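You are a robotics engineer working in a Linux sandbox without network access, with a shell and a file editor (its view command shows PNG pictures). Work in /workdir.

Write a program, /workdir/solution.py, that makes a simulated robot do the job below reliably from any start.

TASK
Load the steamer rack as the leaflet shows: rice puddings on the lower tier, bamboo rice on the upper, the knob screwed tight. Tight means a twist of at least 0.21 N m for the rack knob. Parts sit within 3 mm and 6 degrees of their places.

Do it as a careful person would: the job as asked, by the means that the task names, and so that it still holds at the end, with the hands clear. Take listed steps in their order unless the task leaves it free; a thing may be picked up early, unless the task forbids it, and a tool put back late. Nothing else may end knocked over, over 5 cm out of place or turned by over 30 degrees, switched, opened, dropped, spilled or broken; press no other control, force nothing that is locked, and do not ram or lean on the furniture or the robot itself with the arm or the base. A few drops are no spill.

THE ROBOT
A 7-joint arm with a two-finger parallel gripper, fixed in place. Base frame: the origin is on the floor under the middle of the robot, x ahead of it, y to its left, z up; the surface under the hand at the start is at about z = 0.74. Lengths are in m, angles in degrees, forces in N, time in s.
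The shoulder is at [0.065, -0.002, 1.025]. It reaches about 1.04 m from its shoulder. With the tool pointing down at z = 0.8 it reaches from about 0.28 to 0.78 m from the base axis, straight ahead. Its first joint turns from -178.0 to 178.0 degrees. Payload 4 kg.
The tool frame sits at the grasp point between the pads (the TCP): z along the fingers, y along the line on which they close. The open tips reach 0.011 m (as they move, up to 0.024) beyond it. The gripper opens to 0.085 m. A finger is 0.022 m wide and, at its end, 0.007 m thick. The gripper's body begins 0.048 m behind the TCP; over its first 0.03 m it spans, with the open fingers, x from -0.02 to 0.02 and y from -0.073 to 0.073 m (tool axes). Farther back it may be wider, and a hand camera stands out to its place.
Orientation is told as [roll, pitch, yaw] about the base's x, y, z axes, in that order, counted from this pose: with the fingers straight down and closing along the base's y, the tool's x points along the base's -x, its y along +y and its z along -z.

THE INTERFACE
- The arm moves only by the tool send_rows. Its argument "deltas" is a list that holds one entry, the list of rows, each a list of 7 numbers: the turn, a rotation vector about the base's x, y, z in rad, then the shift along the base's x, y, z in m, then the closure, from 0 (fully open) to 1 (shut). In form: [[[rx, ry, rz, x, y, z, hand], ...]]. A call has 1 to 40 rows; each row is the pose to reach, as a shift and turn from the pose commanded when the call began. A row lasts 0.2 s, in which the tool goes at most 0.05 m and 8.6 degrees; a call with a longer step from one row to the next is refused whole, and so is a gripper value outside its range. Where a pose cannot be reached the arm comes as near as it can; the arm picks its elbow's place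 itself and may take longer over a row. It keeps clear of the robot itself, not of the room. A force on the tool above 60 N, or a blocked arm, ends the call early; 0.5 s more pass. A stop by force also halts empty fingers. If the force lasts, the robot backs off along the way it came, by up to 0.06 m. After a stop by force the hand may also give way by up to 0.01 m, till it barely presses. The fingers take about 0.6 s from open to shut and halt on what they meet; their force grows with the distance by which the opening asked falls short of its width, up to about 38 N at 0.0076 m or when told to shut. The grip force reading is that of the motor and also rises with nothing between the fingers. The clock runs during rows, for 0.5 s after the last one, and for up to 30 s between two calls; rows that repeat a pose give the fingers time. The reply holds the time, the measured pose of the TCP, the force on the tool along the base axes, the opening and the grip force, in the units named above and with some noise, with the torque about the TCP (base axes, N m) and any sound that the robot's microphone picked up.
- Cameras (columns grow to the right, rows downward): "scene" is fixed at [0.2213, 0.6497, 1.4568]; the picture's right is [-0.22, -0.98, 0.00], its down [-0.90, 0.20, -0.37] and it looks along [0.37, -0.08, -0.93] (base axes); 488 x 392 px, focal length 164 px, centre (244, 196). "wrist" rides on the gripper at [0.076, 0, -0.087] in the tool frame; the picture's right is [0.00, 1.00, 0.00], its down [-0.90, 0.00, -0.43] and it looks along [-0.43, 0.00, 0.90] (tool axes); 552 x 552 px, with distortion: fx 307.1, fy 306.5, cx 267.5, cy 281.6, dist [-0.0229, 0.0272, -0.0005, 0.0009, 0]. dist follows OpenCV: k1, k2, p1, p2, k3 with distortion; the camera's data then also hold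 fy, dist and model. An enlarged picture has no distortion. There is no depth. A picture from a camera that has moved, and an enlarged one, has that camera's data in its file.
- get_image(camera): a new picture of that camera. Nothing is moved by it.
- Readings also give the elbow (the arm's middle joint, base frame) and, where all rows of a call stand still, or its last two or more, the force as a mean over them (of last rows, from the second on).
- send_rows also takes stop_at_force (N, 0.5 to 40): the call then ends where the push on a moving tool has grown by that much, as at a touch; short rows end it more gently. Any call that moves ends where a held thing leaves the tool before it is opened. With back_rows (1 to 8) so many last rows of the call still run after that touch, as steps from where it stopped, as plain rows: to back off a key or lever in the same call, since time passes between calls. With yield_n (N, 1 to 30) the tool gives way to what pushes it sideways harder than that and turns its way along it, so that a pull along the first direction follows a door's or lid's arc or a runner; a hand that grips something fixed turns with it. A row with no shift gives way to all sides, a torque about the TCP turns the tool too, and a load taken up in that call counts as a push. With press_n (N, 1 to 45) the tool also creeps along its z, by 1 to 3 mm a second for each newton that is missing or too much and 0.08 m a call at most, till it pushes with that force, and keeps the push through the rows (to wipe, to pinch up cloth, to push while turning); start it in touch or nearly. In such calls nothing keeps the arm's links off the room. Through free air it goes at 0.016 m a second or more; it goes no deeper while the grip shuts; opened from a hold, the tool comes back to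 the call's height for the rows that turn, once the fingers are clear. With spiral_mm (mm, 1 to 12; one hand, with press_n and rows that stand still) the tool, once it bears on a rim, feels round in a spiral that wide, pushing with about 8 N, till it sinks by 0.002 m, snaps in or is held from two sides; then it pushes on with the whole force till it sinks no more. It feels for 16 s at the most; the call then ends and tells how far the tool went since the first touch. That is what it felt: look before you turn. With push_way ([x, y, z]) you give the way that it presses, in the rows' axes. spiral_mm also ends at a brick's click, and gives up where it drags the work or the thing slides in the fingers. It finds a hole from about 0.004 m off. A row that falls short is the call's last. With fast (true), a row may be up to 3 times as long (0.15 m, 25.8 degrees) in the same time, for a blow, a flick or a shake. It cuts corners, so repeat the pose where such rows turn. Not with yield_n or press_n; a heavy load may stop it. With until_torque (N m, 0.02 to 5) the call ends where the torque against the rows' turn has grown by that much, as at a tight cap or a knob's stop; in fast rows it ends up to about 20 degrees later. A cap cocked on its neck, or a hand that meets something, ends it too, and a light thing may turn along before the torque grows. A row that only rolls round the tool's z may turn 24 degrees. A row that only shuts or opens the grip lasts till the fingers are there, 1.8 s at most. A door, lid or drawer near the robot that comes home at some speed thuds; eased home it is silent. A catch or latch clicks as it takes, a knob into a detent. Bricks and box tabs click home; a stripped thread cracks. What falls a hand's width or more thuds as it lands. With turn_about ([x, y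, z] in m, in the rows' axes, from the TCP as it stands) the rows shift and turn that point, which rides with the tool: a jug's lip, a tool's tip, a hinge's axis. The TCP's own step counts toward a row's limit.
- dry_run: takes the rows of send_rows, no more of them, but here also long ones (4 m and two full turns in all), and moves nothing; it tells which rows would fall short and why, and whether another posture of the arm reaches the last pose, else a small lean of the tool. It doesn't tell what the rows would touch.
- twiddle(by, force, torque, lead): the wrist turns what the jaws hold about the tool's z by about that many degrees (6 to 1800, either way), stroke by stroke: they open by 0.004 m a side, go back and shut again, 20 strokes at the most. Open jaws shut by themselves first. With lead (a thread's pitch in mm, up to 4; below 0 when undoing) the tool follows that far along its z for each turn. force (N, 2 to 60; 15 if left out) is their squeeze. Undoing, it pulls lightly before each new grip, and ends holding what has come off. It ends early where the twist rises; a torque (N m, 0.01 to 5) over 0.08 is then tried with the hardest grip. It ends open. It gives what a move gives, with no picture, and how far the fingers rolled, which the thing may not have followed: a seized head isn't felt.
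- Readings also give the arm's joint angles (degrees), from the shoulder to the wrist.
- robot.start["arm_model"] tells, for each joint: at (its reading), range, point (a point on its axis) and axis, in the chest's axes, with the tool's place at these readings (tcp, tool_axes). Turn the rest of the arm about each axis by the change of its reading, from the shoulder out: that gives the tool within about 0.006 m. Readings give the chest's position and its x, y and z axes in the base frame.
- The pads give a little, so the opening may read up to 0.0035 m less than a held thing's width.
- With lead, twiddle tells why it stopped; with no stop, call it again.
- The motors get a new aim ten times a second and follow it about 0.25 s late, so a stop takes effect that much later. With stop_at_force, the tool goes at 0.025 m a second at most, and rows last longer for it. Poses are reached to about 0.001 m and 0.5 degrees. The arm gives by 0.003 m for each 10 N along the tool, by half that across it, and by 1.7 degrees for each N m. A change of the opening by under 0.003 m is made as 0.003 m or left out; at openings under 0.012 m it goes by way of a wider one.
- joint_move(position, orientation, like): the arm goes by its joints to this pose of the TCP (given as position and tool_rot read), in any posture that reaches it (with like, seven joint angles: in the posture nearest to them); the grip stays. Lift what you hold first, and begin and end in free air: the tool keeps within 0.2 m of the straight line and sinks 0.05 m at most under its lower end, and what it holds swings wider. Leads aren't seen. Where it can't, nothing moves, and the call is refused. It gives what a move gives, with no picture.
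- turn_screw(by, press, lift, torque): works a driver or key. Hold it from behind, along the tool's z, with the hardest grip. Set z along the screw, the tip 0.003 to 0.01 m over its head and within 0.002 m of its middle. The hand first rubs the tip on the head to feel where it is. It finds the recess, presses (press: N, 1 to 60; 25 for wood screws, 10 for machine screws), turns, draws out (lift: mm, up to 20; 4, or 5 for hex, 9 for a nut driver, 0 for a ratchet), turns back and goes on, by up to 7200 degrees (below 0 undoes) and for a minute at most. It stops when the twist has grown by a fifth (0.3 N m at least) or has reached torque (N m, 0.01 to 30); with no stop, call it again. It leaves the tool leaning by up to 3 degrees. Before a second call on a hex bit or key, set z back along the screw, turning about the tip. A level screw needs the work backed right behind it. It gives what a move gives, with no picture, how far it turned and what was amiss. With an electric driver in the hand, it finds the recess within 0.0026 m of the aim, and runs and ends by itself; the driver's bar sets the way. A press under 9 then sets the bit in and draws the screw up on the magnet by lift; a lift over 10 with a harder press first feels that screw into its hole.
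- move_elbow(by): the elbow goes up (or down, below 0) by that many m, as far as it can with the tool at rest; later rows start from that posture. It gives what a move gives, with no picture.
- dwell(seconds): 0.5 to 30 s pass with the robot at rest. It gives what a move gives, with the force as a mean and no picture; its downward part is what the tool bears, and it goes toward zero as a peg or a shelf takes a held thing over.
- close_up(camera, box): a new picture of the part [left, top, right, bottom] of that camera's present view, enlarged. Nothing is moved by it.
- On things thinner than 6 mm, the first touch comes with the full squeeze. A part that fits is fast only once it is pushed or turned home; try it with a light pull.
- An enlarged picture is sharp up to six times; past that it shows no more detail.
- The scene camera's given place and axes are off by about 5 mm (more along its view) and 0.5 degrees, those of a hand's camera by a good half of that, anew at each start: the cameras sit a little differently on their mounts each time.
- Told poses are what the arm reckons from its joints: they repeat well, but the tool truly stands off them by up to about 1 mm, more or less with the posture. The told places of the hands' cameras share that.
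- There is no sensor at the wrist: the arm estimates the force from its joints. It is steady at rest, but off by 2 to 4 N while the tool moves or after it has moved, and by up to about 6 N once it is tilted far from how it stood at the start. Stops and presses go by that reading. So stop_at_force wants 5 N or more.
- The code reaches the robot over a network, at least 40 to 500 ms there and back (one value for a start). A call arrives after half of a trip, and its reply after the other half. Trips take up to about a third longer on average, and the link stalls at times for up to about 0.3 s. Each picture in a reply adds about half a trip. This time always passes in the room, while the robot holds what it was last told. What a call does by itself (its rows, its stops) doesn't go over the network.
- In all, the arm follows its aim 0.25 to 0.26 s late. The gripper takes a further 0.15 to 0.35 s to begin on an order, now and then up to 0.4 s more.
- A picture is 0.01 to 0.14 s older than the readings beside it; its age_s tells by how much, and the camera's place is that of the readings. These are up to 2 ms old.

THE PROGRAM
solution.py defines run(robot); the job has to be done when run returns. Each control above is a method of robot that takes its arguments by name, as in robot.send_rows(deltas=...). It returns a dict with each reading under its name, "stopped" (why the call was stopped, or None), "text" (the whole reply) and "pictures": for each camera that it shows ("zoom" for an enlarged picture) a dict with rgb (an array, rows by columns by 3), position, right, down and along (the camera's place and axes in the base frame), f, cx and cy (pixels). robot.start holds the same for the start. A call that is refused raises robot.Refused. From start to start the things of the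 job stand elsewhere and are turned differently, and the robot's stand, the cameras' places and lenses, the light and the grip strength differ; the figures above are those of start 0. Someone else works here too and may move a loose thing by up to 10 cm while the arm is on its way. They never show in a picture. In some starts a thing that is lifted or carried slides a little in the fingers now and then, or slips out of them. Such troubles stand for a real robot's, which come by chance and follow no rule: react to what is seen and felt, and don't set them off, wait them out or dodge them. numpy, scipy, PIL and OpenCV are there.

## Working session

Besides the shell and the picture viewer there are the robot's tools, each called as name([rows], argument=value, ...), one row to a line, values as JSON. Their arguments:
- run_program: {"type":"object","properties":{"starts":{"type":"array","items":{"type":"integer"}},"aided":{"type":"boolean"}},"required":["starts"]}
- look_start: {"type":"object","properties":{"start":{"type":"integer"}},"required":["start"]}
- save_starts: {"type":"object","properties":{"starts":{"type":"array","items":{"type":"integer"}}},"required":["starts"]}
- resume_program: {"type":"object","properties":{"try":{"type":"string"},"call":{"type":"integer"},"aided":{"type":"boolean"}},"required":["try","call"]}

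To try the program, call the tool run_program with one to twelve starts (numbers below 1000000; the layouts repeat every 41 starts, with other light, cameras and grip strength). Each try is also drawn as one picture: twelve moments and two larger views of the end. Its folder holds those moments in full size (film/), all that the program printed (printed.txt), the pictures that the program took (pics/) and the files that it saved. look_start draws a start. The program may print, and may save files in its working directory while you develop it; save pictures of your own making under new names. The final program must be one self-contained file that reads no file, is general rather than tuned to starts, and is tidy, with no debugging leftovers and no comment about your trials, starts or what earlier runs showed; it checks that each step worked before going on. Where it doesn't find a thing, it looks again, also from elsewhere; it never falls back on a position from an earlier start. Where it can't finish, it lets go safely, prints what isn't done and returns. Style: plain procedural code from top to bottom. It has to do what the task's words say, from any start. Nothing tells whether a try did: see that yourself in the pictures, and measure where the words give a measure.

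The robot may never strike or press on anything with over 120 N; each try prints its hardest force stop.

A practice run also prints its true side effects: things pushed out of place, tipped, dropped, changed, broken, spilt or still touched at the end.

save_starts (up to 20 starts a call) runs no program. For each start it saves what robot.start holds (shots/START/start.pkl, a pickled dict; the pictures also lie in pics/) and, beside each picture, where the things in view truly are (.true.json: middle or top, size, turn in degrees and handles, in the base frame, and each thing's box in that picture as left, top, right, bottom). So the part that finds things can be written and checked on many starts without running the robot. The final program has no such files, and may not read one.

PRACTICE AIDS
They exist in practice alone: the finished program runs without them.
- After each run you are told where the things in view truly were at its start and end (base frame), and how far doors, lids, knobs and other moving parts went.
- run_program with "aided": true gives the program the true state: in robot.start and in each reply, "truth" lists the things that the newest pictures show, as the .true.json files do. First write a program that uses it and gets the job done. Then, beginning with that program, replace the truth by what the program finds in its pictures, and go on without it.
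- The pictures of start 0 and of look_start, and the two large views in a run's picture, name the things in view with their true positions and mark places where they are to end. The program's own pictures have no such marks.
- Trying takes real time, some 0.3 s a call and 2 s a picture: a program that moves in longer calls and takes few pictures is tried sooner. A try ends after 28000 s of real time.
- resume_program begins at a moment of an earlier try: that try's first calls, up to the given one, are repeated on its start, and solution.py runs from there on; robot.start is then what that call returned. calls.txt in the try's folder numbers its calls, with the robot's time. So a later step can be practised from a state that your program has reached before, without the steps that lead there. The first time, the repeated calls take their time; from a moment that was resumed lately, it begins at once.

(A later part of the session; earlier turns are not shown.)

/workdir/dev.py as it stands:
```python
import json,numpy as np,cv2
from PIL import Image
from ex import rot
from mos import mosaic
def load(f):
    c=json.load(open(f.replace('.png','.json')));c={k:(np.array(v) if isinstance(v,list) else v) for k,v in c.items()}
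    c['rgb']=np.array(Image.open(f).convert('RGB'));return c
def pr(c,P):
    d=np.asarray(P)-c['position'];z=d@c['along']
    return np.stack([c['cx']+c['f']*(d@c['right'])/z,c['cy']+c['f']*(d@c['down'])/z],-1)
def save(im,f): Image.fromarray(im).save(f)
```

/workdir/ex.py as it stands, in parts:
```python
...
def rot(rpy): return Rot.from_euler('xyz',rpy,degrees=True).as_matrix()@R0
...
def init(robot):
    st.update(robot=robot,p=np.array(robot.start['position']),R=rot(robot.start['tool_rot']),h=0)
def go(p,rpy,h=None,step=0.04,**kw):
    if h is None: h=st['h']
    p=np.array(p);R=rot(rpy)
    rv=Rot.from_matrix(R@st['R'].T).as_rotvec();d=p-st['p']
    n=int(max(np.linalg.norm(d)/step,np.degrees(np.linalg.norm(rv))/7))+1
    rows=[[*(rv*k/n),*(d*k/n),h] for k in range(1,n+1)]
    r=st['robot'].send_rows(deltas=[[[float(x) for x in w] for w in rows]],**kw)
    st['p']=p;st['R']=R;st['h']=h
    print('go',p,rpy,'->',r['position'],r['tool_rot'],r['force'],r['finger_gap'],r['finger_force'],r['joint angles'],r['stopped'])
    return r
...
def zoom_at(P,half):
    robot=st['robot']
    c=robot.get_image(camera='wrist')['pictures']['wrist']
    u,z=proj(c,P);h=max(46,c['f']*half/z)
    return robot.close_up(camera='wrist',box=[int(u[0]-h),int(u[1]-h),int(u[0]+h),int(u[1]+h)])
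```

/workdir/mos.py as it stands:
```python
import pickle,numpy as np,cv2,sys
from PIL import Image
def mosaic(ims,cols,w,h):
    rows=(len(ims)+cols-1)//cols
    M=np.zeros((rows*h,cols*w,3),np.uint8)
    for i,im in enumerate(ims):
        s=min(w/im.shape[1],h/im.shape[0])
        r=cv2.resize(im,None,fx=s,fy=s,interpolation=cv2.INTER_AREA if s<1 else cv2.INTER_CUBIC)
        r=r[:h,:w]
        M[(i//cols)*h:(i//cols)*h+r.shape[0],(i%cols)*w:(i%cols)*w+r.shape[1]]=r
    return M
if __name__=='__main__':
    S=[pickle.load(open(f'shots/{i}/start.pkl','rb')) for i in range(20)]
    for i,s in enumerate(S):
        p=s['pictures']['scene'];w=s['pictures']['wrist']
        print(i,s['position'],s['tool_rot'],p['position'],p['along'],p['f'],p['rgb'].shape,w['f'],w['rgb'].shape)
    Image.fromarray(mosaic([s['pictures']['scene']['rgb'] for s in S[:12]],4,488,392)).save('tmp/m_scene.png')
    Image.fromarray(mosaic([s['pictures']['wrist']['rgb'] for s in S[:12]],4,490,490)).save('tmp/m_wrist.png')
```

```bash
cd /workdir; cat ex.py > solution.py; cat >> solution.py <<'E'
def cam_to(C,pitch,yaw=0):
    R=rot([0,pitch,yaw]);return go(np.array(C)-R@[0.076,0,-0.087],[0,pitch,yaw])
def run(robot):
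    init(robot)
    cam_to([0.443,0.3,1.05],25.5)
    zoom_at([0.443,0.3,0.74],0.09)      # tier top
    cam_to([0.443,0.511,1.05],25.5)
    zoom_at([0.443,0.511,0.74],0.1)      # hood top
    cam_to([0.41,0.135,1.05],10)
    cam_to([0.41,0.135,0.95],25.5)
    zoom_at([0.41,0.135,0.76],0.06)      # spacers
    cam_to([0.41,-0.095,0.97],25.5)
    zoom_at([0.41,-0.095,0.78],0.07)      # cup, tube
    cam_to([0.41,-0.095,1.05],0)
    cam_to([0.30,-0.095,0.95],-20)
    cam_to([0.28,-0.095,0.83],-35)
    zoom_at([0.41,-0.054,0.765],0.04)
    zoom_at([0.411,-0.136,0.77],0.04)
    cam_to([0.30,-0.095,0.95],-20)
    go([0.47,0.128,1.0],[0,0,0],h=0.5)
    go([0.49,0.128,0.84],[0,0,0])
    zoom_at([0.595,0.128,0.76],0.03)
    go([0.543,0.128,0.84],[0,0,0],stop_at_force=5)
    zoom_at([0.595,0.128,0.76],0.03)
    robot.close_up(camera='scene',box=[280,140,380,220])
    go([0.49,0.128,0.84],[0,0,0])
E
```

```text
(no output)
```

run_program(starts=[5])

```text
start 5: the program ran to its end; ended at 28 s after 30 calls; force stops 0; side effects: none; picture: runs/008_start5/film.png
truly, at the start (base frame, m): steamer pan middle [0.595, 0.128, 0.843], turned -91.0 degrees; steamer tier middle [0.443, 0.3, 0.754], turned -91.0 degrees; rice pudding cup middle [0.41, -0.054, 0.765], turned -89.0 degrees; rice pudding cup middle [0.412, -0.218, 0.765], turned -89.0 degrees; rice pudding cup middle [0.489, -0.135, 0.765], turned -89.0 degrees; rice pudding cup middle [0.567, -0.134, 0.765], turned -89.0 degrees; rice pudding cup middle [0.644, -0.051, 0.765], turned -89.0 degrees; brass spacer middle [0.447, 0.128, 0.76], turned 28.0 degrees; steamer tier middle [0.818, 0.423, 0.754], turned -76.0 degrees; bamboo rice tube middle [0.411, -0.136, 0.77], turned -89.0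 degrees; bamboo rice tube middle [0.488, -0.053, 0.77], turned -89.0 degrees; bamboo rice tube middle [0.49, -0.217, 0.77], turned -89.0 degrees; bamboo rice tube middle [0.566, -0.052, 0.77], turned -89.0 degrees; bamboo rice tube middle [0.568, -0.216, 0.77], turned -89.0 degrees; brass spacer middle [0.371, 0.144, 0.76], turned 103.0 degrees; drip hood middle [0.443, 0.511, 0.757], turned -85.0 degrees
truly, at the end (base frame, m): steamer pan middle [0.595, 0.128, 0.843], turned -91.0 degrees; steamer tier middle [0.443, 0.3, 0.754], turned -91.0 degrees; rice pudding cup middle [0.41, -0.054, 0.765], turned -89.0 degrees; rice pudding cup middle [0.412, -0.218, 0.765], turned -89.0 degrees; rice pudding cup middle [0.489, -0.135, 0.765], turned -89.0 degrees; rice pudding cup middle [0.567, -0.134, 0.765], turned -89.0 degrees; rice pudding cup middle [0.644, -0.051, 0.765], turned -89.0 degrees; brass spacer middle [0.447, 0.128, 0.76], turned 28.0 degrees; steamer tier middle [0.818, 0.423, 0.754], turned -76.0 degrees; bamboo rice tube middle [0.411, -0.136, 0.77], turned -89.0 degrees; bamboo rice tube middle [0.488, -0.053, 0.77], turned -89.0 degrees; bamboo rice tube middle [0.49, -0.217, 0.77], turned -89.0 degrees; bamboo rice tube middle [0.566, -0.052, 0.77], turned -89.0 degrees; bamboo rice tube middle [0.568, -0.216, 0.77], turned -89.0 degrees; brass spacer middle [0.371, 0.144, 0.76], turned 103.0 degrees; rack knob middle [0.662, 0.287, 0.752], turned -19.0 degrees
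go [0.47414202 0.3        0.93875624] [0, 25.5, 0] -> [0.4742, 0.3007, 0.9403] [0.0, 25.7, 0.0] [-0.3, 1.0, -1.0] 0.0852 0.1 [14.1, 54.9, -39.0, 53.7, 13.4, 98.4, 135.1] None
go [0.47414202 0.511      0.93875624] [0, 25.5, 0] -> [0.4724, 0.4515, 0.9383] [0.3, 25.2, 0.1] [0.0, 0.6, 0.3] 0.0852 0.1 [37.9, 71.1, -22.8, 10.0, 3.0, 117.5, 132.1] None
go [0.469738   0.135      0.95112446] [0, 10, 0] -> [0.4672, 0.0749, 0.9499] [0.7, 9.7, 0.1] [0.0, 0.5, -0.8] 0.0852 0.1 [-7.1, 28.6, -23.8, 90.8, 8.4, 72.2, 161.7] None
go [0.44114202 0.135      0.83875624] [0, 25.5, 0] -> [0.4392, 0.0755, 0.8372] [0.2, 25.3, 0.0] [-2.3, 0.3, -0.3] 0.0852 0.0 [-4.2, 45.2, -20.6, 89.6, 8.8, 72.3, 161.5] None
go [ 0.44114202 -0.095       0.85875624] [0, 25.5, 0] -> [0.4392, -0.1557, 0.8577] [0.5, 25.0, 0.0] [-0.1, 0.9, -1.6] 0.0852 0.1 [-40.9, 51.5, -44.0, 84.0, 33.3, 84.8, 169.8] None
go [ 0.486 -0.095  0.963] [0, 0, 0] -> [0.484, -0.1547, 0.9625] [0.2, -0.4, 0.1] [-0.8, 0.1, -0.7] 0.0852 0.0 [-58.7, 38.9, -65.4, 91.3, 36.3, 73.4, 167.7] None
go [ 0.40117239 -0.095       0.89424027] [0, -20, 0] -> [0.3993, -0.1542, 0.8936] [0.5, -20.6, -0.2] [-0.4, 0.8, 1.3] 0.0852 0.1 [-90.4, 41.3, -84.2, 129.3, 63.3, 39.9, 146.7] None
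go [ 0.39215671 -0.095       0.80232558] [0, -35, 0] -> [0.3918, -0.155, 0.8183] [0.4, -32.4, 0.0] [1.3, 0.0, 0.7] 0.0852 0.0 [-89.9, 59.3, -75.4, 144.9, 119.6, 40.5, 106.0] None
go [ 0.40117239 -0.095       0.89424027] [0, -20, 0] -> [0.4012, -0.1549, 0.91] [0.4, -17.7, 0.0] [-0.5, 1.0, 0.1] 0.0852 0.0 [-89.5, 42.3, -87.9, 125.0, 58.0, 47.6, 150.2] None
go [0.47  0.128 1.   ] [0, 0, 0] -> [0.4699, 0.0687, 1.0155] [0.5, 2.6, 0.0] [-0.6, 1.4, -0.9] 0.042 0.0 [-34.9, 37.7, -76.4, 88.9, 34.7, 84.2, 136.7] None
go [0.49  0.128 0.84 ] [0, 0, 0] -> [0.4904, 0.0684, 0.8555] [0.5, 2.6, 0.1] [1.3, 0.1, 1.0] 0.042 0.0 [-29.0, 50.2, -64.5, 100.4, 47.9, 65.1, 128.7] None
go [0.543 0.128 0.84 ] [0, 0, 0] -> [0.5429, 0.0684, 0.8556] [0.5, 2.6, 0.1] [-1.1, 0.6, -0.6] 0.042 0.0 [-25.6, 54.2, -62.8, 89.6, 48.4, 69.9, 133.6] None
go [0.49  0.128 0.84 ] [0, 0, 0] -> [0.4902, 0.0675, 0.856] [0.5, 2.3, 0.0] [-0.3, -0.3, -0.4] 0.042 0.0 [-29.1, 49.7, -64.2, 100.8, 47.8, 64.6, 128.7] None
```

```bash
cd /workdir; sed -i "s/st\['p'\]=p;st\['R'\]=R;st\['h'\]=h/st['p']=np.array(r['position']);st['R']=rot(r['tool_rot']);st['h']=h/; s/print('go',p,rpy,'->'.*/print('go',np.round(1000*(st['p']-p),1),r['force'],r['finger_gap'],r['joint angles'],r['stopped'])/" ex.py; cat ex.py > solution.py; cat >> solution.py <<'E'
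def cam_to(C,pitch,yaw=0):
    R=rot([0,pitch,yaw]);return go(np.array(C)-R@[0.076,0,-0.087],[0,pitch,yaw])
def run(robot):
    init(robot)
    cam_to([0.41,0.135,1.1],10,-20)
    cam_to([0.41,0.135,0.95],25.5,-20)
    zoom_at([0.41,0.135,0.76],0.06)      # spacers
    cam_to([0.41,-0.095,0.97],25.5,-50)
    zoom_at([0.41,-0.095,0.78],0.07)      # cup, tube
    cam_to([0.41,-0.095,1.05],0,-60)
    cam_to([0.45,0.02,0.95],-20,-90)
    cam_to([0.45,0.06,0.86],-30,-90)
    zoom_at([0.41,-0.054,0.765],0.04)
    zoom_at([0.488,-0.053,0.77],0.04)
    cam_to([0.45,0.05,1.0],0,-90)
    go([0.595,0.02,1.0],[0,0,-90],h=0.5)
    go([0.595,0.25,1.0],[0,0,-90],h=0.5)
    go([0.595,0.235,0.84],[0,0,-90])
    zoom_at([0.595,0.128,0.76],0.03)
    go([0.595,0.18,0.84],[0,0,-90],stop_at_force=5)
    zoom_at([0.595,0.128,0.76],0.03)
    robot.close_up(camera='scene',box=[280,140,380,220])
    go([0.595,0.235,0.84],[0,0,-90])
E
```

```text
(no output)
```

run_program(starts=[5])

```text
start 5: the program ran to its end; ended at 24 s after 25 calls; force stops 0; side effects: none; picture: runs/009_start5/film.png
truly, at the start (base frame, m): steamer pan middle [0.595, 0.128, 0.843], turned -91.0 degrees; steamer tier middle [0.443, 0.3, 0.754], turned -91.0 degrees; rice pudding cup middle [0.41, -0.054, 0.765], turned -89.0 degrees; rice pudding cup middle [0.412, -0.218, 0.765], turned -89.0 degrees; rice pudding cup middle [0.489, -0.135, 0.765], turned -89.0 degrees; rice pudding cup middle [0.567, -0.134, 0.765], turned -89.0 degrees; rice pudding cup middle [0.644, -0.051, 0.765], turned -89.0 degrees; brass spacer middle [0.447, 0.128, 0.76], turned 28.0 degrees; steamer tier middle [0.818, 0.423, 0.754], turned -76.0 degrees; bamboo rice tube middle [0.411, -0.136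, 0.77], turned -89.0 degrees; bamboo rice tube middle [0.488, -0.053, 0.77], turned -89.0 degrees; bamboo rice tube middle [0.49, -0.217, 0.77], turned -89.0 degrees; bamboo rice tube middle [0.566, -0.052, 0.77], turned -89.0 degrees; bamboo rice tube middle [0.568, -0.216, 0.77], turned -89.0 degrees; brass spacer middle [0.371, 0.144, 0.76], turned 103.0 degrees; drip hood middle [0.443, 0.511, 0.757], turned -85.0 degrees
truly, at the end (base frame, m): steamer pan middle [0.594, 0.125, 0.843], turned -91.0 degrees; steamer tier middle [0.443, 0.3, 0.754], turned -91.0 degrees; rice pudding cup middle [0.41, -0.054, 0.765], turned -89.0 degrees; rice pudding cup middle [0.412, -0.218, 0.765], turned -89.0 degrees; rice pudding cup middle [0.489, -0.135, 0.765], turned -89.0 degrees; rice pudding cup middle [0.567, -0.134, 0.765], turned -89.0 degrees; rice pudding cup middle [0.644, -0.051, 0.765], turned -89.0 degrees; brass spacer middle [0.447, 0.128, 0.76], turned 28.0 degrees; steamer tier middle [0.818, 0.423, 0.754], turned -76.0 degrees; bamboo rice tube middle [0.411, -0.136, 0.77], turned -89.0 degrees; bamboo rice tube middle [0.488, -0.053, 0.77], turned -89.0 degrees; bamboo rice tube middle [0.49, -0.217, 0.77], turned -89.0 degrees; bamboo rice tube middle [0.566, -0.052, 0.77], turned -89.0 degrees; bamboo rice tube middle [0.568, -0.216, 0.77], turned -89.0 degrees; brass spacer middle [0.371, 0.144, 0.76], turned 103.0 degrees; drip hood middle [0.443, 0.511, 0.757], turned -85.0 degrees
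go [ 0.2  0.1 -0.5] [-0.7, -0.1, -0.9] 0.0852 [-11.8, 28.3, -36.7, 84.7, 9.7, 79.4, 134.9] None
go [-0.1  0.4  0.4] [0.4, 0.3, 0.7] 0.0852 [-11.1, 47.9, -34.4, 90.3, 10.3, 69.2, 136.3] None
go [-0.1  0.5 -0.2] [-0.4, 0.0, -0.2] 0.0852 [-42.5, 43.7, -27.3, 90.7, 5.5, 71.6, 145.6] None
go [-0.4 -0.9  0.4] [-0.9, 0.1, -0.3] 0.0852 [-40.5, 21.6, -24.6, 98.0, 10.4, 62.2, 132.8] None
go [ 0.5 -1.   0.2] [-2.0, 0.4, -1.3] 0.0852 [7.1, 23.8, 5.2, 111.8, 24.3, 47.9, 70.5] None
go [-0.4  0.4 -0.3] [-0.9, 0.8, 0.8] 0.0852 [22.5, 36.5, 10.4, 114.2, 34.8, 43.1, 47.9] None
go [ 0.7  0.8 -0.3] [-0.2, -0.1, 0.0] 0.0852 [-10.3, 20.8, -8.4, 108.1, 3.8, 51.4, 90.4] None
go [-0.3 -0.8  0.6] [-0.3, 0.8, 0.6] 0.0424 [-3.0, 33.4, -8.6, 69.3, 4.4, 77.7, 84.5] None
go [-0.2  0.8  0.1] [-0.1, 0.1, 0.4] 0.042 [21.7, 41.6, -7.9, 54.4, 5.6, 84.1, 61.8] None
go [ 0.4 -0.4 -0.4] [0.4, -0.2, 1.3] 0.0424 [19.5, 48.3, -7.9, 72.1, 7.0, 59.9, 61.7] None
go [-0.7  4.6 -0.2] [0.0, 1.4, 0.3] 0.042 [14.3, 46.3, -8.6, 76.5, 7.2, 58.0, 66.0] stopped in row 2: the force on the tool changed by as much as was asked; the commanded pose now lies on the row's line, as far along as the tool got
go [ 0.2  0.3 -0.2] [1.8, 0.7, 0.5] 0.0424 [19.3, 48.4, -8.4, 71.9, 7.1, 60.2, 61.3] None
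```

```bash
cd /workdir; python3 -c "
from mos import *
import glob
fs=sorted(glob.glob('runs/008_start5/pics/*zoom.png'))[:1]+sorted(glob.glob('runs/009_start5/pics/*zoom.png'));print(fs)
ims=[np.array(Image.open(f).convert('RGB')) for f in fs]
Image.fromarray(mosaic(ims,4,490,490)).save('tmp/b.png')
"; cat runs/009_start5/calls.txt | tail -12
```

```text
['runs/008_start5/pics/003_zoom.png', 'runs/009_start5/pics/004_zoom.png', 'runs/009_start5/pics/008_zoom.png', 'runs/009_start5/pics/014_zoom.png', 'runs/009_start5/pics/016_zoom.png', 'runs/009_start5/pics/023_zoom.png', 'runs/009_start5/pics/027_zoom.png', 'runs/009_start5/pics/028_zoom.png']
14 12.0 s close_up
15 13.6 s send_rows
16 15.2 s send_rows
17 17.0 s send_rows
18 18.6 s send_rows
19 18.7 s get_image
20 18.9 s close_up
21 22.0 s send_rows
22 22.1 s get_image
23 22.2 s close_up
24 22.4 s close_up
25 23.7 s send_rows
```

View /workdir/tmp/b.png

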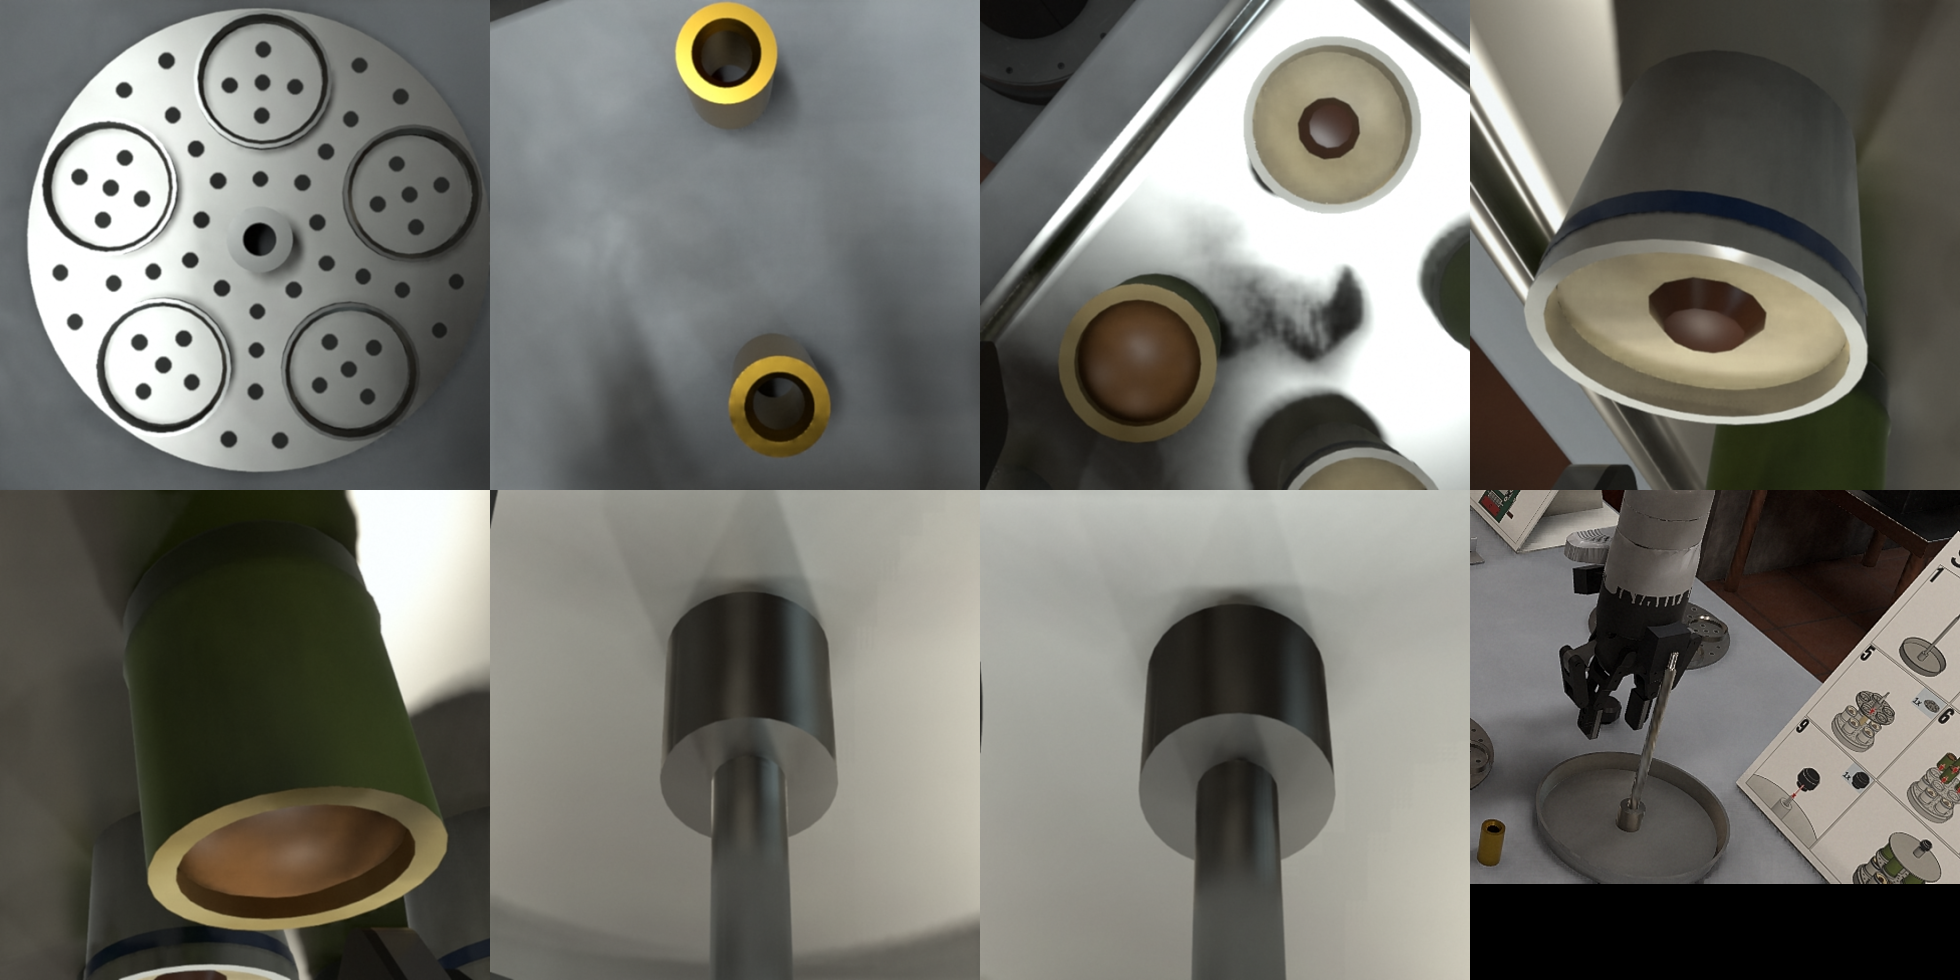

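```bash
cd /workdir; cat >> dev.py <<'E'
def rect(c,xy,z,half,res):
    n=int(half/res);g=np.arange(-n,n+1)*res
    X,Y=np.meshgrid(xy[0]+g,xy[1]+g)
    u=pr(c,np.stack([X,Y,np.full_like(X,z)],-1)).astype(np.float32)-0.5
    return cv2.remap(c['rgb'],u[...,0],u[...,1],cv2.INTER_CUBIC)
def edges(c,xy,z,rmax,name):
    a=np.linspace(0,2*np.pi,180,endpoint=False);r=np.arange(0,rmax,0.0001)
    def prof(xy):
        P=np.stack([xy[0]+np.outer(np.cos(a),r),xy[1]+np.outer(np.sin(a),r),np.full((len(a),len(r)),z)],-1)
        u=pr(c,P).astype(np.float32)-0.5
        I=cv2.remap(c['rgb'].astype(np.float32),u[...,0],u[...,1],cv2.INTER_LINEAR)
        g=np.linalg.norm(np.gradient(I,axis=1),axis=2);return np.sqrt(g).mean(0)**2
    from scipy.optimize import minimize
    best=max(((prof(np.array(xy)+[i*5e-4,j*5e-4])**3).sum(),i,j) for i in range(-8,9) for j in range(-8,9))
    x0=np.array(xy)+[best[1]*5e-4,best[2]*5e-4]
    s=minimize(lambda d:-(prof(x0+d*1e-3)**3).sum(),[0,0],method='Nelder-Mead',options={'initial_simplex':[[0,0],[.3,0],[0,.3]],'xatol':0.02})
    p=prof(x0+s.x*1e-3)
    from scipy.signal import find_peaks
    k,_=find_peaks(p,prominence=p.max()*0.08)
    print(name,np.round(x0+s.x*1e-3,4),[(round(r[i]*1000,1),round(float(p[i]),1)) for i in k])
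    return x0+s.x*1e-3
E
python3 - <<'E'
from dev import *
c=load('runs/008_start5/pics/003_zoom.png')
im=rect(c,(0.443,0.3),0.7425,0.09,0.0002);g=cv2.cvtColor(im,cv2.COLOR_RGB2GRAY)
bh=cv2.morphologyEx(g,cv2.MORPH_CLOSE,cv2.getStructuringElement(cv2.MORPH_ELLIPSE,(45,45)))
m=(g<0.6*bh).astype(np.uint8);n,l,s,ce=cv2.connectedComponentsWithStats(m)
P=[(ce[i]-450)*0.2 for i in range(1,n) if 400<s[i,4]<900 and abs(s[i,2]-s[i,3])<5 and s[i,2]<40]
P=np.array(P);print(len(P),P.mean(0),np.median(s[1:,4]));m0=P.mean(0);P-=m0
r=np.hypot(*P.T);a=np.degrees(np.arctan2(P[:,1],P[:,0]))
a0=np.degrees(np.angle(np.exp(5j*np.radians(a[np.abs(r-56)<0.9])).mean()))/5;print(a0)
b=(a-a0+36)%72-36
for i in np.lexsort((b,np.round(r))): print(round(r[i],1),round(b[i],1),end=' | ')
print()
edges(c,(0.443,0.3),0.768,0.014,'hub')
edges(c,(0.443,0.3),0.7425,0.087,'plate')
edges(c,(0.443-0.056,0.3),0.748,0.028,'ring')
c=load('runs/009_start5/pics/004_zoom.png');edges(c,(0.447,0.128),0.78,0.013,'spacer')
c=load('runs/009_start5/pics/008_zoom.png');edges(c,(0.41,-0.054),0.786,0.027,'cup');edges(c,(0.411,-0.136),0.796,0.023,'tube')
E
```

```text
55 [-2.2410934   4.43015431] 654.0
-1.2954694724887044
22.3 -35.9 | 22.4 -35.9 | 22.3 -35.7 | 22.3 35.8 | 22.3 35.9 | 26.3 -0.1 | 26.3 -0.0 | 26.3 -0.0 | 26.3 0.0 | 26.3 0.1 | 40.5 -0.1 | 40.5 -0.0 | 40.5 0.1 | 40.6 -0.0 | 40.6 0.0 | 45.5 36.0 | 45.5 36.0 | 45.5 -36.0 | 45.6 36.0 | 45.6 36.0 | 55.7 -0.0 | 55.7 -0.0 | 55.6 -0.0 | 55.7 0.0 | 55.7 0.0 | 57.6 -36.0 | 57.8 -36.0 | 57.7 -36.0 | 57.8 -36.0 | 57.7 -24.0 | 57.7 -23.9 | 57.8 -23.9 | 57.7 -23.9 | 57.7 -23.8 | 57.7 23.9 | 57.8 23.9 | 57.8 23.9 | 57.8 24.0 | 57.8 24.0 | 57.8 35.9 | 69.9 -36.0 | 69.8 -36.0 | 69.9 -36.0 | 69.9 -36.0 | 69.9 36.0 | 73.9 -7.4 | 74.0 -7.4 | 74.0 -7.3 | 73.9 -7.3 | 73.9 -7.3 | 73.9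 7.3 | 74.0 7.3 | 74.0 7.3 | 73.9 7.3 | 73.9 7.3 | 
hub [0.4399 0.2991] []
plate [0.4382 0.2994] [(np.float64(34.2), 2.6), (np.float64(79.4), 2.9)]
ring [0.3854 0.2969] [(np.float64(14.5), 4.2)]
spacer [0.4467 0.1319] [(np.float64(7.7), 33.3), (np.float64(11.2), 17.6)]
cup [ 0.4108 -0.0514] [(np.float64(5.3), 5.9), (np.float64(8.5), 32.7), (np.float64(21.2), 7.7), (np.float64(23.5), 8.5)]
tube [ 0.412  -0.1334] [(np.float64(16.6), 20.5), (np.float64(20.8), 11.6)]
```

```bash
cd /workdir; cat > ex2.py <<'E'
import numpy as np, pickle
from scipy.spatial.transform import Rotation as Rot
R0=np.diag([-1.,1,-1])
def rot(rpy): return Rot.from_euler('xyz',rpy,degrees=True).as_matrix()@R0
st={};LOG=[]
def azim(p): return np.degrees(np.arctan2(p[1],p[0]-0.06))
def wrap(a): return (a+180)%360-180
def ori(phi,tau): return rot([0,-tau,phi-180])
def init(robot):
    s=robot.start;p=np.array(s['position']);R=rot(s['tool_rot']);c=s['pictures']['wrist']
    j7=s['joint angles'][6];rel=j7+wrap(180-azim(p)-j7)
    st.update(robot=robot,p=p,R=R,h=0,phi=azim(p)+rel,tau=0,mp=R.T@(c['position']-p),mR=R.T@np.array([c['right'],c['down'],c['along']]).T,c=c)
def go(p,phi,tau,h=None,step=0.04,**kw):
    if h is None: h=st['h']
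    p=np.array(p);phi=azim(p)+wrap(phi-azim(p))
    p0,phi0,tau0=st['p'],st['phi'],st['tau']
    n=int(max(np.linalg.norm(p-p0)/step,np.hypot(phi-phi0,tau-tau0)/7.5))+1
    ks=list(range(1,n+1))
    while ks:
        rows=[[*Rot.from_matrix(ori(phi0+(phi-phi0)*k/n,tau0+(tau-tau0)*k/n)@st['R'].T).as_rotvec(),*(p0+(p-p0)*k/n-st['p']),h] for k in ks[:22]];ks=ks[22:]
        r=st['robot'].send_rows(deltas=[[[float(x) for x in w] for w in rows]],**kw)
        st['p']=np.array(r['position']);st['R']=rot(r['tool_rot'])
    st.update(h=h,phi=phi,tau=tau,r=r)
    e=st['p']-p
    LOG.append(('go',p,phi,tau,{k:v for k,v in r.items() if k!='pictures'}))
    if np.linalg.norm(e)>0.002 or r['stopped']: print('go',p,np.round(1000*e,1),r['force'],r['joint angles'],r['stopped'])
    return r
def zoom(P,half,tag=''):
    c=st['c'];d=st['mR'].T@(st['R'].T@(np.array(P)-st['p'])-st['mp'])
    u=np.array([c['cx'],c['cy']])+c['f']*d[:2]/d[2];h=min(276,max(46,c['f']*half/d[2]));u=np.clip(u,h,552-h)
    r=st['robot'].close_up(camera='wrist',box=[int(u[0]-h),int(u[1]-h),int(u[0]+h),int(u[1]+h)])
    LOG.append(('pic',tag,r['pictures']['zoom'],st['p'],st['R'],st['mp'],st['mR'],r.get('truth')))
def view(P,dist,ang,phi,tau):
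    "camera at dist from P, on a line ang from vertical on the camera side"
    C=np.array(P)+dist*np.array([np.sin(np.radians(ang))*np.cos(np.radians(phi)),np.sin(np.radians(ang))*np.sin(np.radians(phi)),np.cos(np.radians(ang))])
    return go(C-ori(phi,tau)@st['mp'],phi,tau)
def done(): pickle.dump(LOG,open('log.pkl','wb'))
E
cat ex2.py > solution.py; cat >> solution.py <<'E'
def run(robot):
    init(robot)
    T=np.array([0.191,0.476,0.742]);a=azim(T)
    for rel,tau,dist,ang in ((120,0,0.3,15),(60,0,0.3,15),(0,0,0.3,15),(-60,0,0.3,15),(-120,0,0.3,15),(-120,0,0.2,15),(-60,0,0.2,15),(0,0,0.2,15),(0,-20,0.25,0),(0,-20,0.4,0),(60,0,0.2,15),(120,0,0.2,15),(110,38,0.25,45),(110,38,0.2,60),(110,0,0.3,15),(-110,0,0.3,15),(-110,38,0.28,40)):
        view(T,dist,ang,a+rel,tau);zoom(T,0.095,'tier')
    P=np.array([0.403,0.437,0.764]);a=azim(P)
    go([*T[:2],1.05],a-110,0)
    for rel,tau,dist,ang in ((-110,0,0.36,12),(0,0,0.36,12),(110,0,0.36,12),(0,-20,0.36,0)):
        view(P,dist,ang,a+rel,tau);zoom(P,0.11,'pan');zoom([*P[:2],0.94],0.02,'tip')
    go([*P[:2],1.02],a+120,38);zoom(P,0.11,'pan')
    view(P,0.32,40,a+120,38);zoom(P,0.11,'pan');zoom([*P[:2],0.94],0.02,'tip')
    go([*P[:2],1.05],a+120,0)
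    for name,X,half in (('hood',[0.033,0.61,0.757],0.1),('spacer',[0.144,0.354,0.77],0.04),('knob',[0.245,0.335,0.755],0.04)):
        a=azim(X)
        go([*X[:2],1.05],a+100,0)
        for rel,tau,dist,ang in ((100,0,0.22,20),(100,38,0.2,48),(100,38,0.16,62),(100,0,0.22,20),(0,0,0.22,20)):
            view(X,dist,ang,a+rel,tau);zoom(X,half,name)
    go([0.35,0.3,1.05],40,0)
    for X in ([0.403,0.2,0.775],[0.46,0.141,0.78]):
      for rel,tau,dist,ang in ((-100,0,0.2,22),(-100,30,0.2,55),(-100,0,0.2,22),(0,0,0.2,22)):
        view(X,dist,ang,azim(X)+rel,tau);zoom(X,0.04,'food')
    go([0.3,0.2,1.08],0,0)
    go([0.35,0.3,1.1],50,-100)
    zoom([0.399,0.649,1.297],0.3,'cam')
    go([0.35,0.3,1.1],50,-130)
    zoom([0.399,0.649,1.297],0.3,'cam')
    done()
E
```

```text
(no output)
```

run_program(starts=[6], aided=true)

```text
start 6: the program crashed; ended at 137 s after 108 calls; force stops 0; side effects: none; picture: runs/010_start6/film.png
truly, at the start (base frame, m): steamer pan middle [0.403, 0.437, 0.843], turned -46.0 degrees; steamer tier middle [0.191, 0.476, 0.754], turned -44.0 degrees; rice pudding cup middle [0.403, 0.2, 0.765], turned -46.0 degrees; rice pudding cup middle [0.517, 0.082, 0.765], turned -46.0 degrees; rice pudding cup middle [0.516, 0.195, 0.765], turned -46.0 degrees; rice pudding cup middle [0.572, 0.249, 0.765], turned -46.0 degrees; rice pudding cup middle [0.571, 0.362, 0.765], turned -46.0 degrees; brass spacer middle [0.144, 0.354, 0.76], turned 1.0 degrees; steamer tier middle [0.31, 0.702, 0.754], turned -119.0 degrees; bamboo rice tube middle [0.46, 0.141, 0.77], turned -46.0 degrees; bamboo rice tube middle [0.459, 0.254, 0.77], turned -46.0 degrees; bamboo rice tube middle [0.573, 0.136, 0.77], turned -46.0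 degrees; bamboo rice tube middle [0.515, 0.308, 0.77], turned -46.0 degrees; bamboo rice tube middle [0.629, 0.19, 0.77], turned -46.0 degrees; brass spacer middle [0.296, 0.322, 0.76], turned 36.0 degrees; drip hood middle [0.033, 0.61, 0.757], turned -36.0 degrees
truly, at the end (base frame, m): steamer pan middle [0.403, 0.437, 0.843], turned -46.0 degrees; steamer tier middle [0.191, 0.476, 0.754], turned -44.0 degrees; rice pudding cup middle [0.403, 0.2, 0.765], turned -46.0 degrees; rice pudding cup middle [0.517, 0.082, 0.765], turned -46.0 degrees; rice pudding cup middle [0.516, 0.195, 0.765], turned -46.0 degrees; rice pudding cup middle [0.572, 0.249, 0.765], turned -46.0 degrees; rice pudding cup middle [0.571, 0.362, 0.765], turned -46.0 degrees; brass spacer middle [0.144, 0.354, 0.76], turned 1.0 degrees; steamer tier middle [0.31, 0.702, 0.754], turned -119.0 degrees; bamboo rice tube middle [0.46, 0.141, 0.77], turned -46.0 degrees; bamboo rice tube middle [0.459, 0.254, 0.77], turned -46.0 degrees; bamboo rice tube middle [0.573, 0.136, 0.77], turned -46.0 degrees; bamboo rice tube middle [0.515, 0.308, 0.77], turned -46.0 degrees; bamboo rice tube middle [0.629, 0.19, 0.77], turned -46.0 degrees; brass spacer middle [0.296, 0.322, 0.76], turned 36.0 degrees; drip hood middle [0.033, 0.61, 0.757], turned -36.0 degrees
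go [0.35 0.3  1.1 ] [-17. -36.  -7.] [0.7, -3.1, 2.8] [-12.9, -34.0, -43.7, 144.9, 66.8, -16.6, -84.3] None
Traceback (most recent call last):
  File "solution.py", line 62, in run
    go([0.35,0.3,1.1],50,-130)
    ~~^^^^^^^^^^^^^^^^^^^^^^^^
  File "solution.py", line 21, in go
    r=st['robot'].send_rows(deltas=[[[float(x) for x in w] for w in rows]],**kw)
Refused: row 1 steps farther than a row can; nothing moved
```

```bash
cd /workdir; ls runs runs/010*
```

```text
runs:
002_start1
005_start5
006_start5
007_start6
008_start5
009_start5
010_start6

runs/010_start6:
calls.txt
film
film.png
pics
printed.txt
solution.py
```

```bash
cd /workdir; python3 -c "
from mos import *
import glob
fs=sorted(glob.glob('runs/010_start6/pics/*zoom.png'));print(len(fs))
ims=[np.array(Image.open(f).convert('RGB')) for f in fs]
for i,im in enumerate(ims): cv2.putText(im,str(i),(5,50),0,2,(255,0,255),4)
Image.fromarray(mosaic(ims[:6:2]+ims[12:14]+ims[16:],8,245,245)).save('tmp/b.png')
"
```

```text
52
```

View /workdir/tmp/b.png

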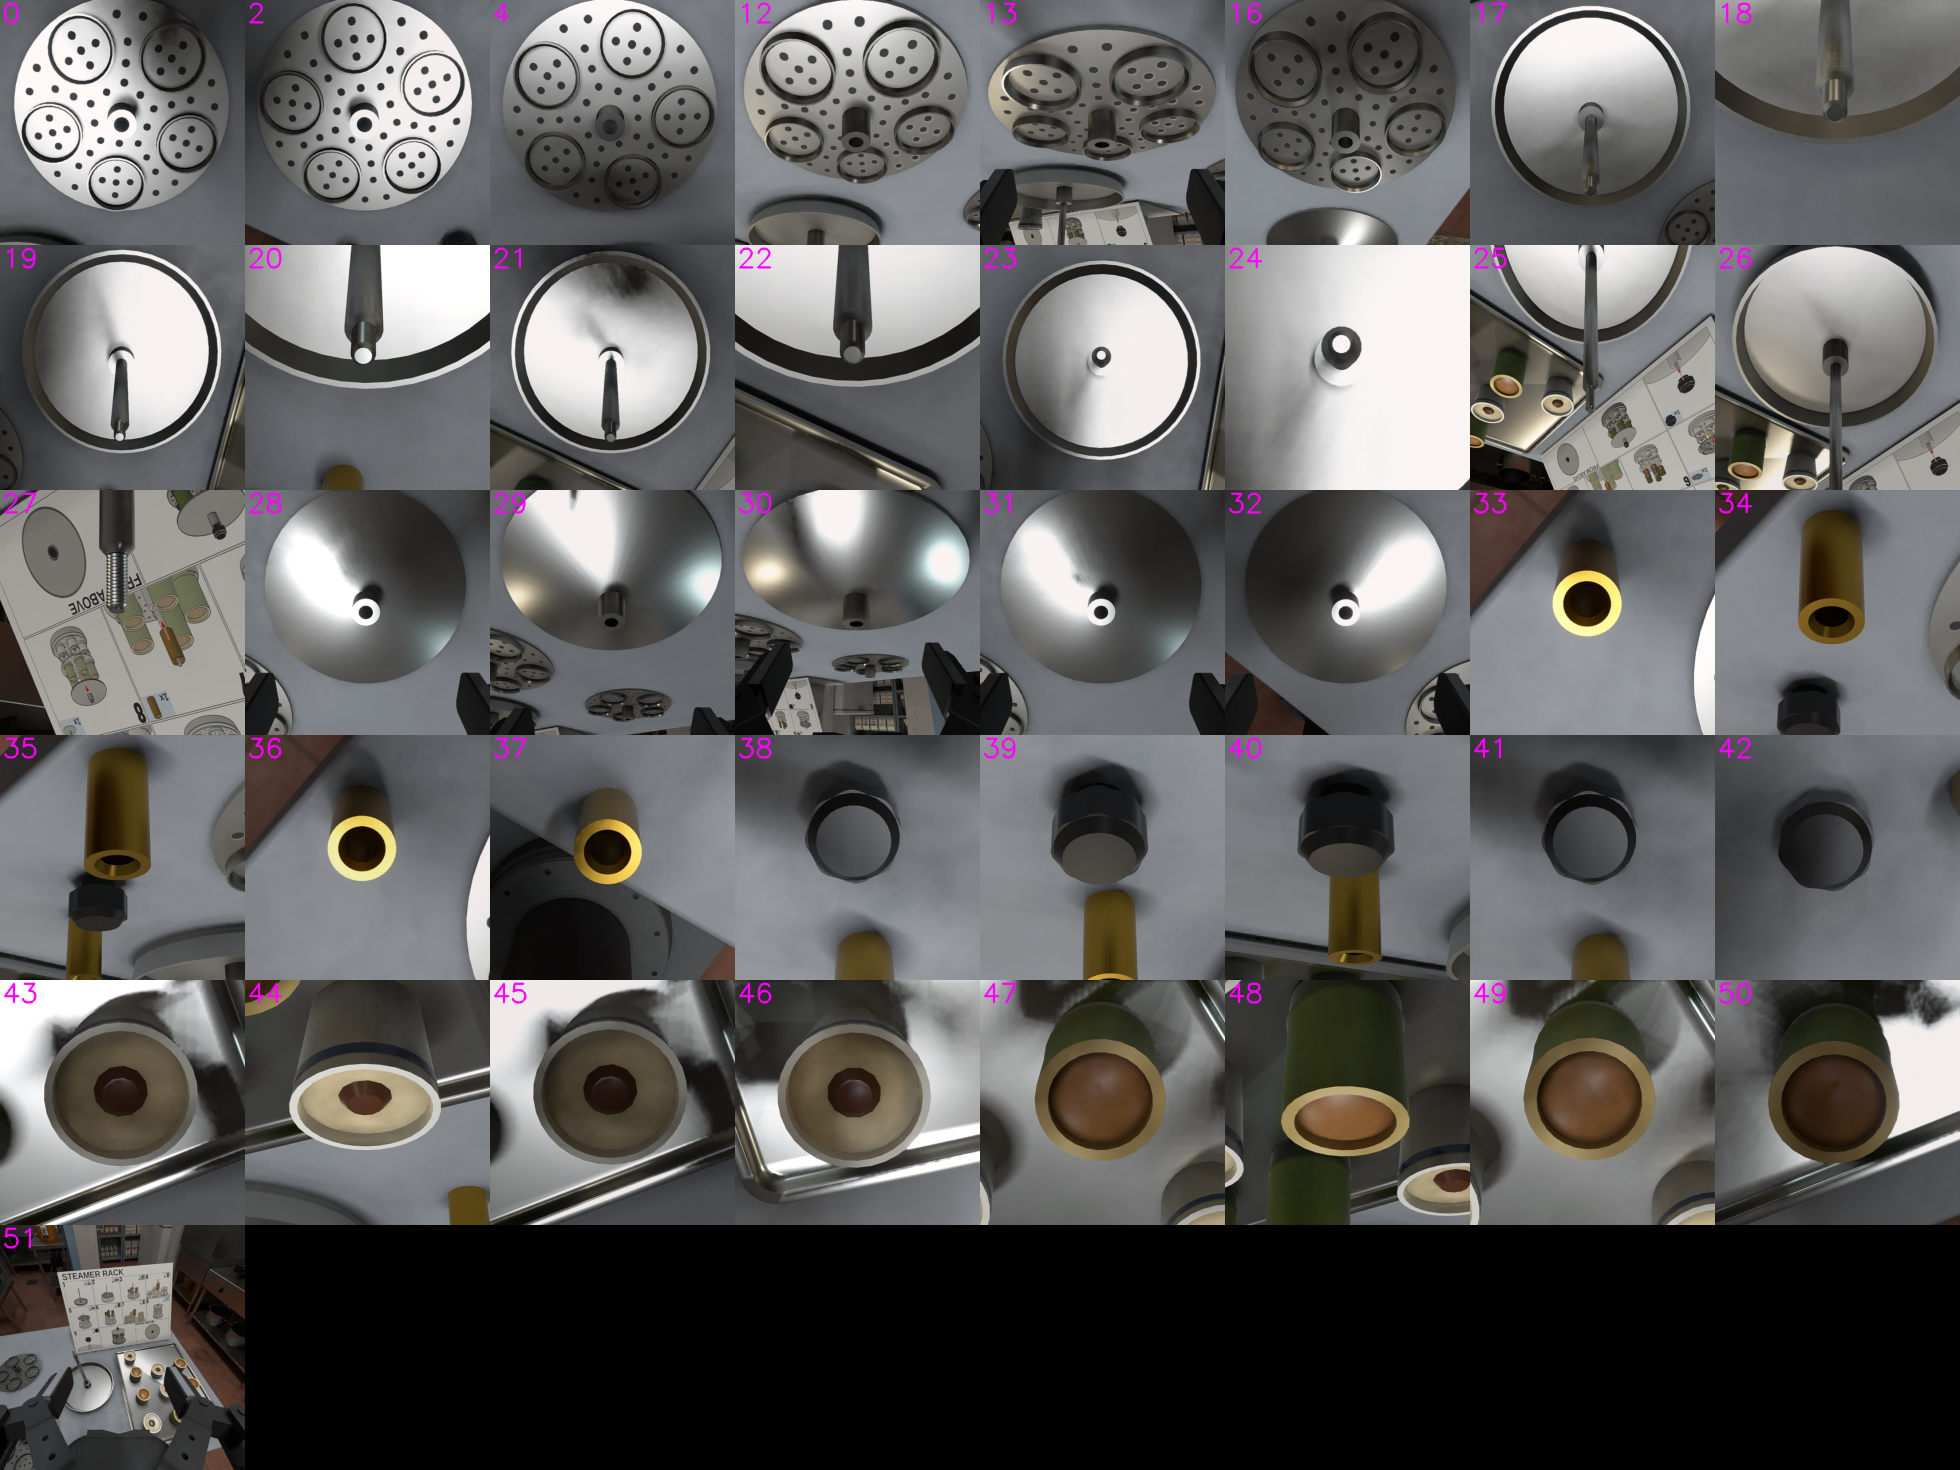

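```bash
cd /workdir; cat > cal.py <<'E'
from dev import *
import glob,pickle
from scipy.spatial.transform import Rotation as Rot
from scipy.optimize import least_squares
def pattern(q=(22.3,26.3,40.5,55.7,45.5,57.7,69.9,12.0,73.9,7.35)):
    b=[(q[0],0),(q[1],36),(q[2],36),(q[3],36),(q[4],0),(q[5],0),(q[6],0),(q[5],q[7]),(q[5],-q[7]),(q[8],36+q[9]),(q[8],36-q[9])]
    return np.array([[r*np.cos(np.radians(a+72*k)),r*np.sin(np.radians(a+72*k))] for k in range(5) for r,a in b])/1000
def place(H,x,y,z,a):
    c,s=np.cos(a),np.sin(a);return np.c_[x+c*H[:,0]-s*H[:,1],y+s*H[:,0]+c*H[:,1],np.full(len(H),z)]
def holes(c,xy,z):
    res=0.0003;n=int(0.1/res)
    g=np.log(cv2.cvtColor(rect(c,xy,z,0.1,res),cv2.COLOR_RGB2GRAY).astype(np.float32)+8)
    d=cv2.GaussianBlur(g,(0,0),0.003/res)-cv2.GaussianBlur(g,(0,0),0.0015/res)
    d=np.clip(d,-0.05,0.1)
    best=(-1,);H=pattern()
    for a in np.radians(np.arange(0,72,1.5)):
        P=np.round(place(H,0,0,0,a)[:,:2]/res).astype(int)+n
        S=sum(d[v-30:v+31,u-30:u+31] for u,v in P)
        j,i=np.unravel_index(S.argmax(),S.shape);best=max(best,(S.max(),a,i-30,j-30))
    P=place(H,xy[0]+best[2]*res,xy[1]+best[3]*res,z,best[1]);out=[]
    lin=np.exp(g);yy,xx=np.mgrid[-14:15,-14:15];rr=np.hypot(xx,yy)*res
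    for k,p in enumerate(P):
        q=(p[:2]-xy)/res+n
        for it in range(3):
            w=cv2.getRectSubPix(lin,(29,29),tuple(map(float,q)));bg=np.median(w[(rr>0.0032)&(rr<0.004)]);fg=np.median(w[rr<0.0015])
            m=np.clip(((bg-w)/max(bg-fg,1)-0.25)*2,0,1)*(rr<0.0036)
            if m.sum()>0:q=q+[(m*xx).sum()/m.sum(),(m*yy).sum()/m.sum()]
        ok=(m[(rr>0.0032)&(rr<0.0036)].mean()<0.03) and m[rr<0.002].mean()>0.95 and bg>1.15*fg
        if ok: out.append((k,*pr(c,[*(xy+(q-n)*res),z]),m.sum()*res*res))
    return np.array(out),best[1]
def corr(c,q):
    M=np.array([c['right'],c['down'],c['along']]).T;u,_,v=np.linalg.svd(M);M=u@v;N=M@Rot.from_rotvec(q[3:6]).as_matrix()
    return dict(c,position=c['position']+M@q[:3],right=N[:,0],down=N[:,1],along=N[:,2])
if __name__=='__main__':
    fs=sorted(glob.glob('runs/010_start6/pics/*zoom.png'));C=[load(f) for f in fs[:17]]
    xy=np.array([0.191,0.476]);O=[holes(c,xy,0.743) for c in C]
    print([len(o[0]) for o in O],np.round(np.degrees([o[1] for o in O]),1),np.sqrt(np.median(O[0][0][:,3])/np.pi))
    q0=np.array((22.3,26.3,40.5,55.7,45.5,57.7,69.9,12.0,73.9,7.35))
    def res(q,idx,H=None):
        P=place(pattern(q[10:]) if H is None else H,*q[6:10]);r=[]
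        for i in idx:
            c=corr(C[i],q);o=O[i][0];Pk=P[o[:,0].astype(int)]
            r.append(((pr(c,Pk)-o[:,1:3])*((Pk-c['position'])@c['along'])[:,None]/c['f']*1000).ravel())
        return r
    x0=np.r_[np.zeros(6),xy,0.743,O[0][1],q0]
    s=least_squares(lambda q:np.concatenate(res(q,range(17))),x0,loss='soft_l1',f_scale=0.2,x_scale='jac')
    print(np.round(s.x[:3]*1000,2),np.round(np.degrees(s.x[3:6]),3),s.x[6:10],np.round(s.x[10:],2))
    print([np.round(r.reshape(-1,2).mean(0),2).tolist() for r in res(s.x,range(17))],[round(float(r.reshape(-1,2).std(0).mean()),3) for r in res(s.x,range(17))])
    H=pattern(s.x[10:]);pickle.dump(s.x,open('tmp/cal6.pkl','wb'))
    for idx in ([0,2,4],[0,4,7],[0,4,7,13],[0,7,4,12],[0,4,12,16],[2,5,11],[2,5,11,13]):
        t=least_squares(lambda q:np.concatenate(res(q,idx,H)),x0[:10],loss='soft_l1',f_scale=0.2,x_scale='jac')
        print(idx,np.round(t.x[:3]*1000,2),np.round(np.degrees(t.x[3:6]),3),np.round(t.x[6:10],4))
E
python3 cal.py
```

```text
[55, 54, 55, 55, 55, 46, 54, 53, 55, 55, 43, 49, 45, 7, 55, 55, 52] [10.5 10.5 10.5 10.5 10.5 10.5 10.5 10.5 10.5 10.5 10.5 10.5 10.5  3.
 10.5 10.5 10.5] 0.0028445915128526658
[-0.09  5.67 -2.83] [0.15  0.18  0.012] [0.18971608 0.47541326 0.74261272 0.17535445] [21.98 25.87 39.87 54.73 44.78 56.77 68.72 12.07 72.72  7.35]
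[[-0.12, -0.41], [0.42, -0.07], [0.05, -0.01], [-0.09, 0.04], [-0.18, 0.16], [-0.22, -0.53], [0.24, 0.3], [0.24, -0.18], [-0.12, 0.63], [-0.02, 0.02], [-0.0, 0.24], [-0.41, -0.14], [0.11, 0.22], [-7.2, -10.18], [0.77, -0.23], [-0.0, -0.01], [-0.12, 0.05]] [0.095, 0.044, 0.064, 0.056, 0.053, 0.213, 0.079, 0.083, 0.053, 0.052, 0.06, 0.13, 0.104, 3.397, 0.067, 0.056, 0.097]
[0, 2, 4] [-10.54  20.27 -33.67] [ 0.049  3.742 -7.578] [0.1897 0.4753 0.7772 0.3226]
[0, 4, 7] [  0.71  49.37 -95.6 ] [0.043 0.016 0.209] [0.1899 0.4759 0.8453 0.1715]
[0, 4, 7, 13] [  1.9   13.1  -19.99] [-0.025 -1.375  5.357] [0.1902 0.4755 0.7615 0.0778]
[0, 7, 4, 12] [ 1.85  5.   -2.01] [ 0.12  -0.234 -0.033] [0.19   0.4753 0.7417 0.1738]
[0, 4, 12, 16] [ 0.1   6.64 -2.45] [0.383 0.079 0.106] [0.1899 0.4753 0.7423 0.1737]
[2, 5, 11] [ -0.22 -83.49 186.06] [ 0.287 -0.109  0.681] [0.1894 0.4762 0.5333 0.1636]
[2, 5, 11, 13] [ -0.68  13.48 -20.93] [ 0.031 -0.584  4.115] [0.1895 0.4756 0.7623 0.1034]
```

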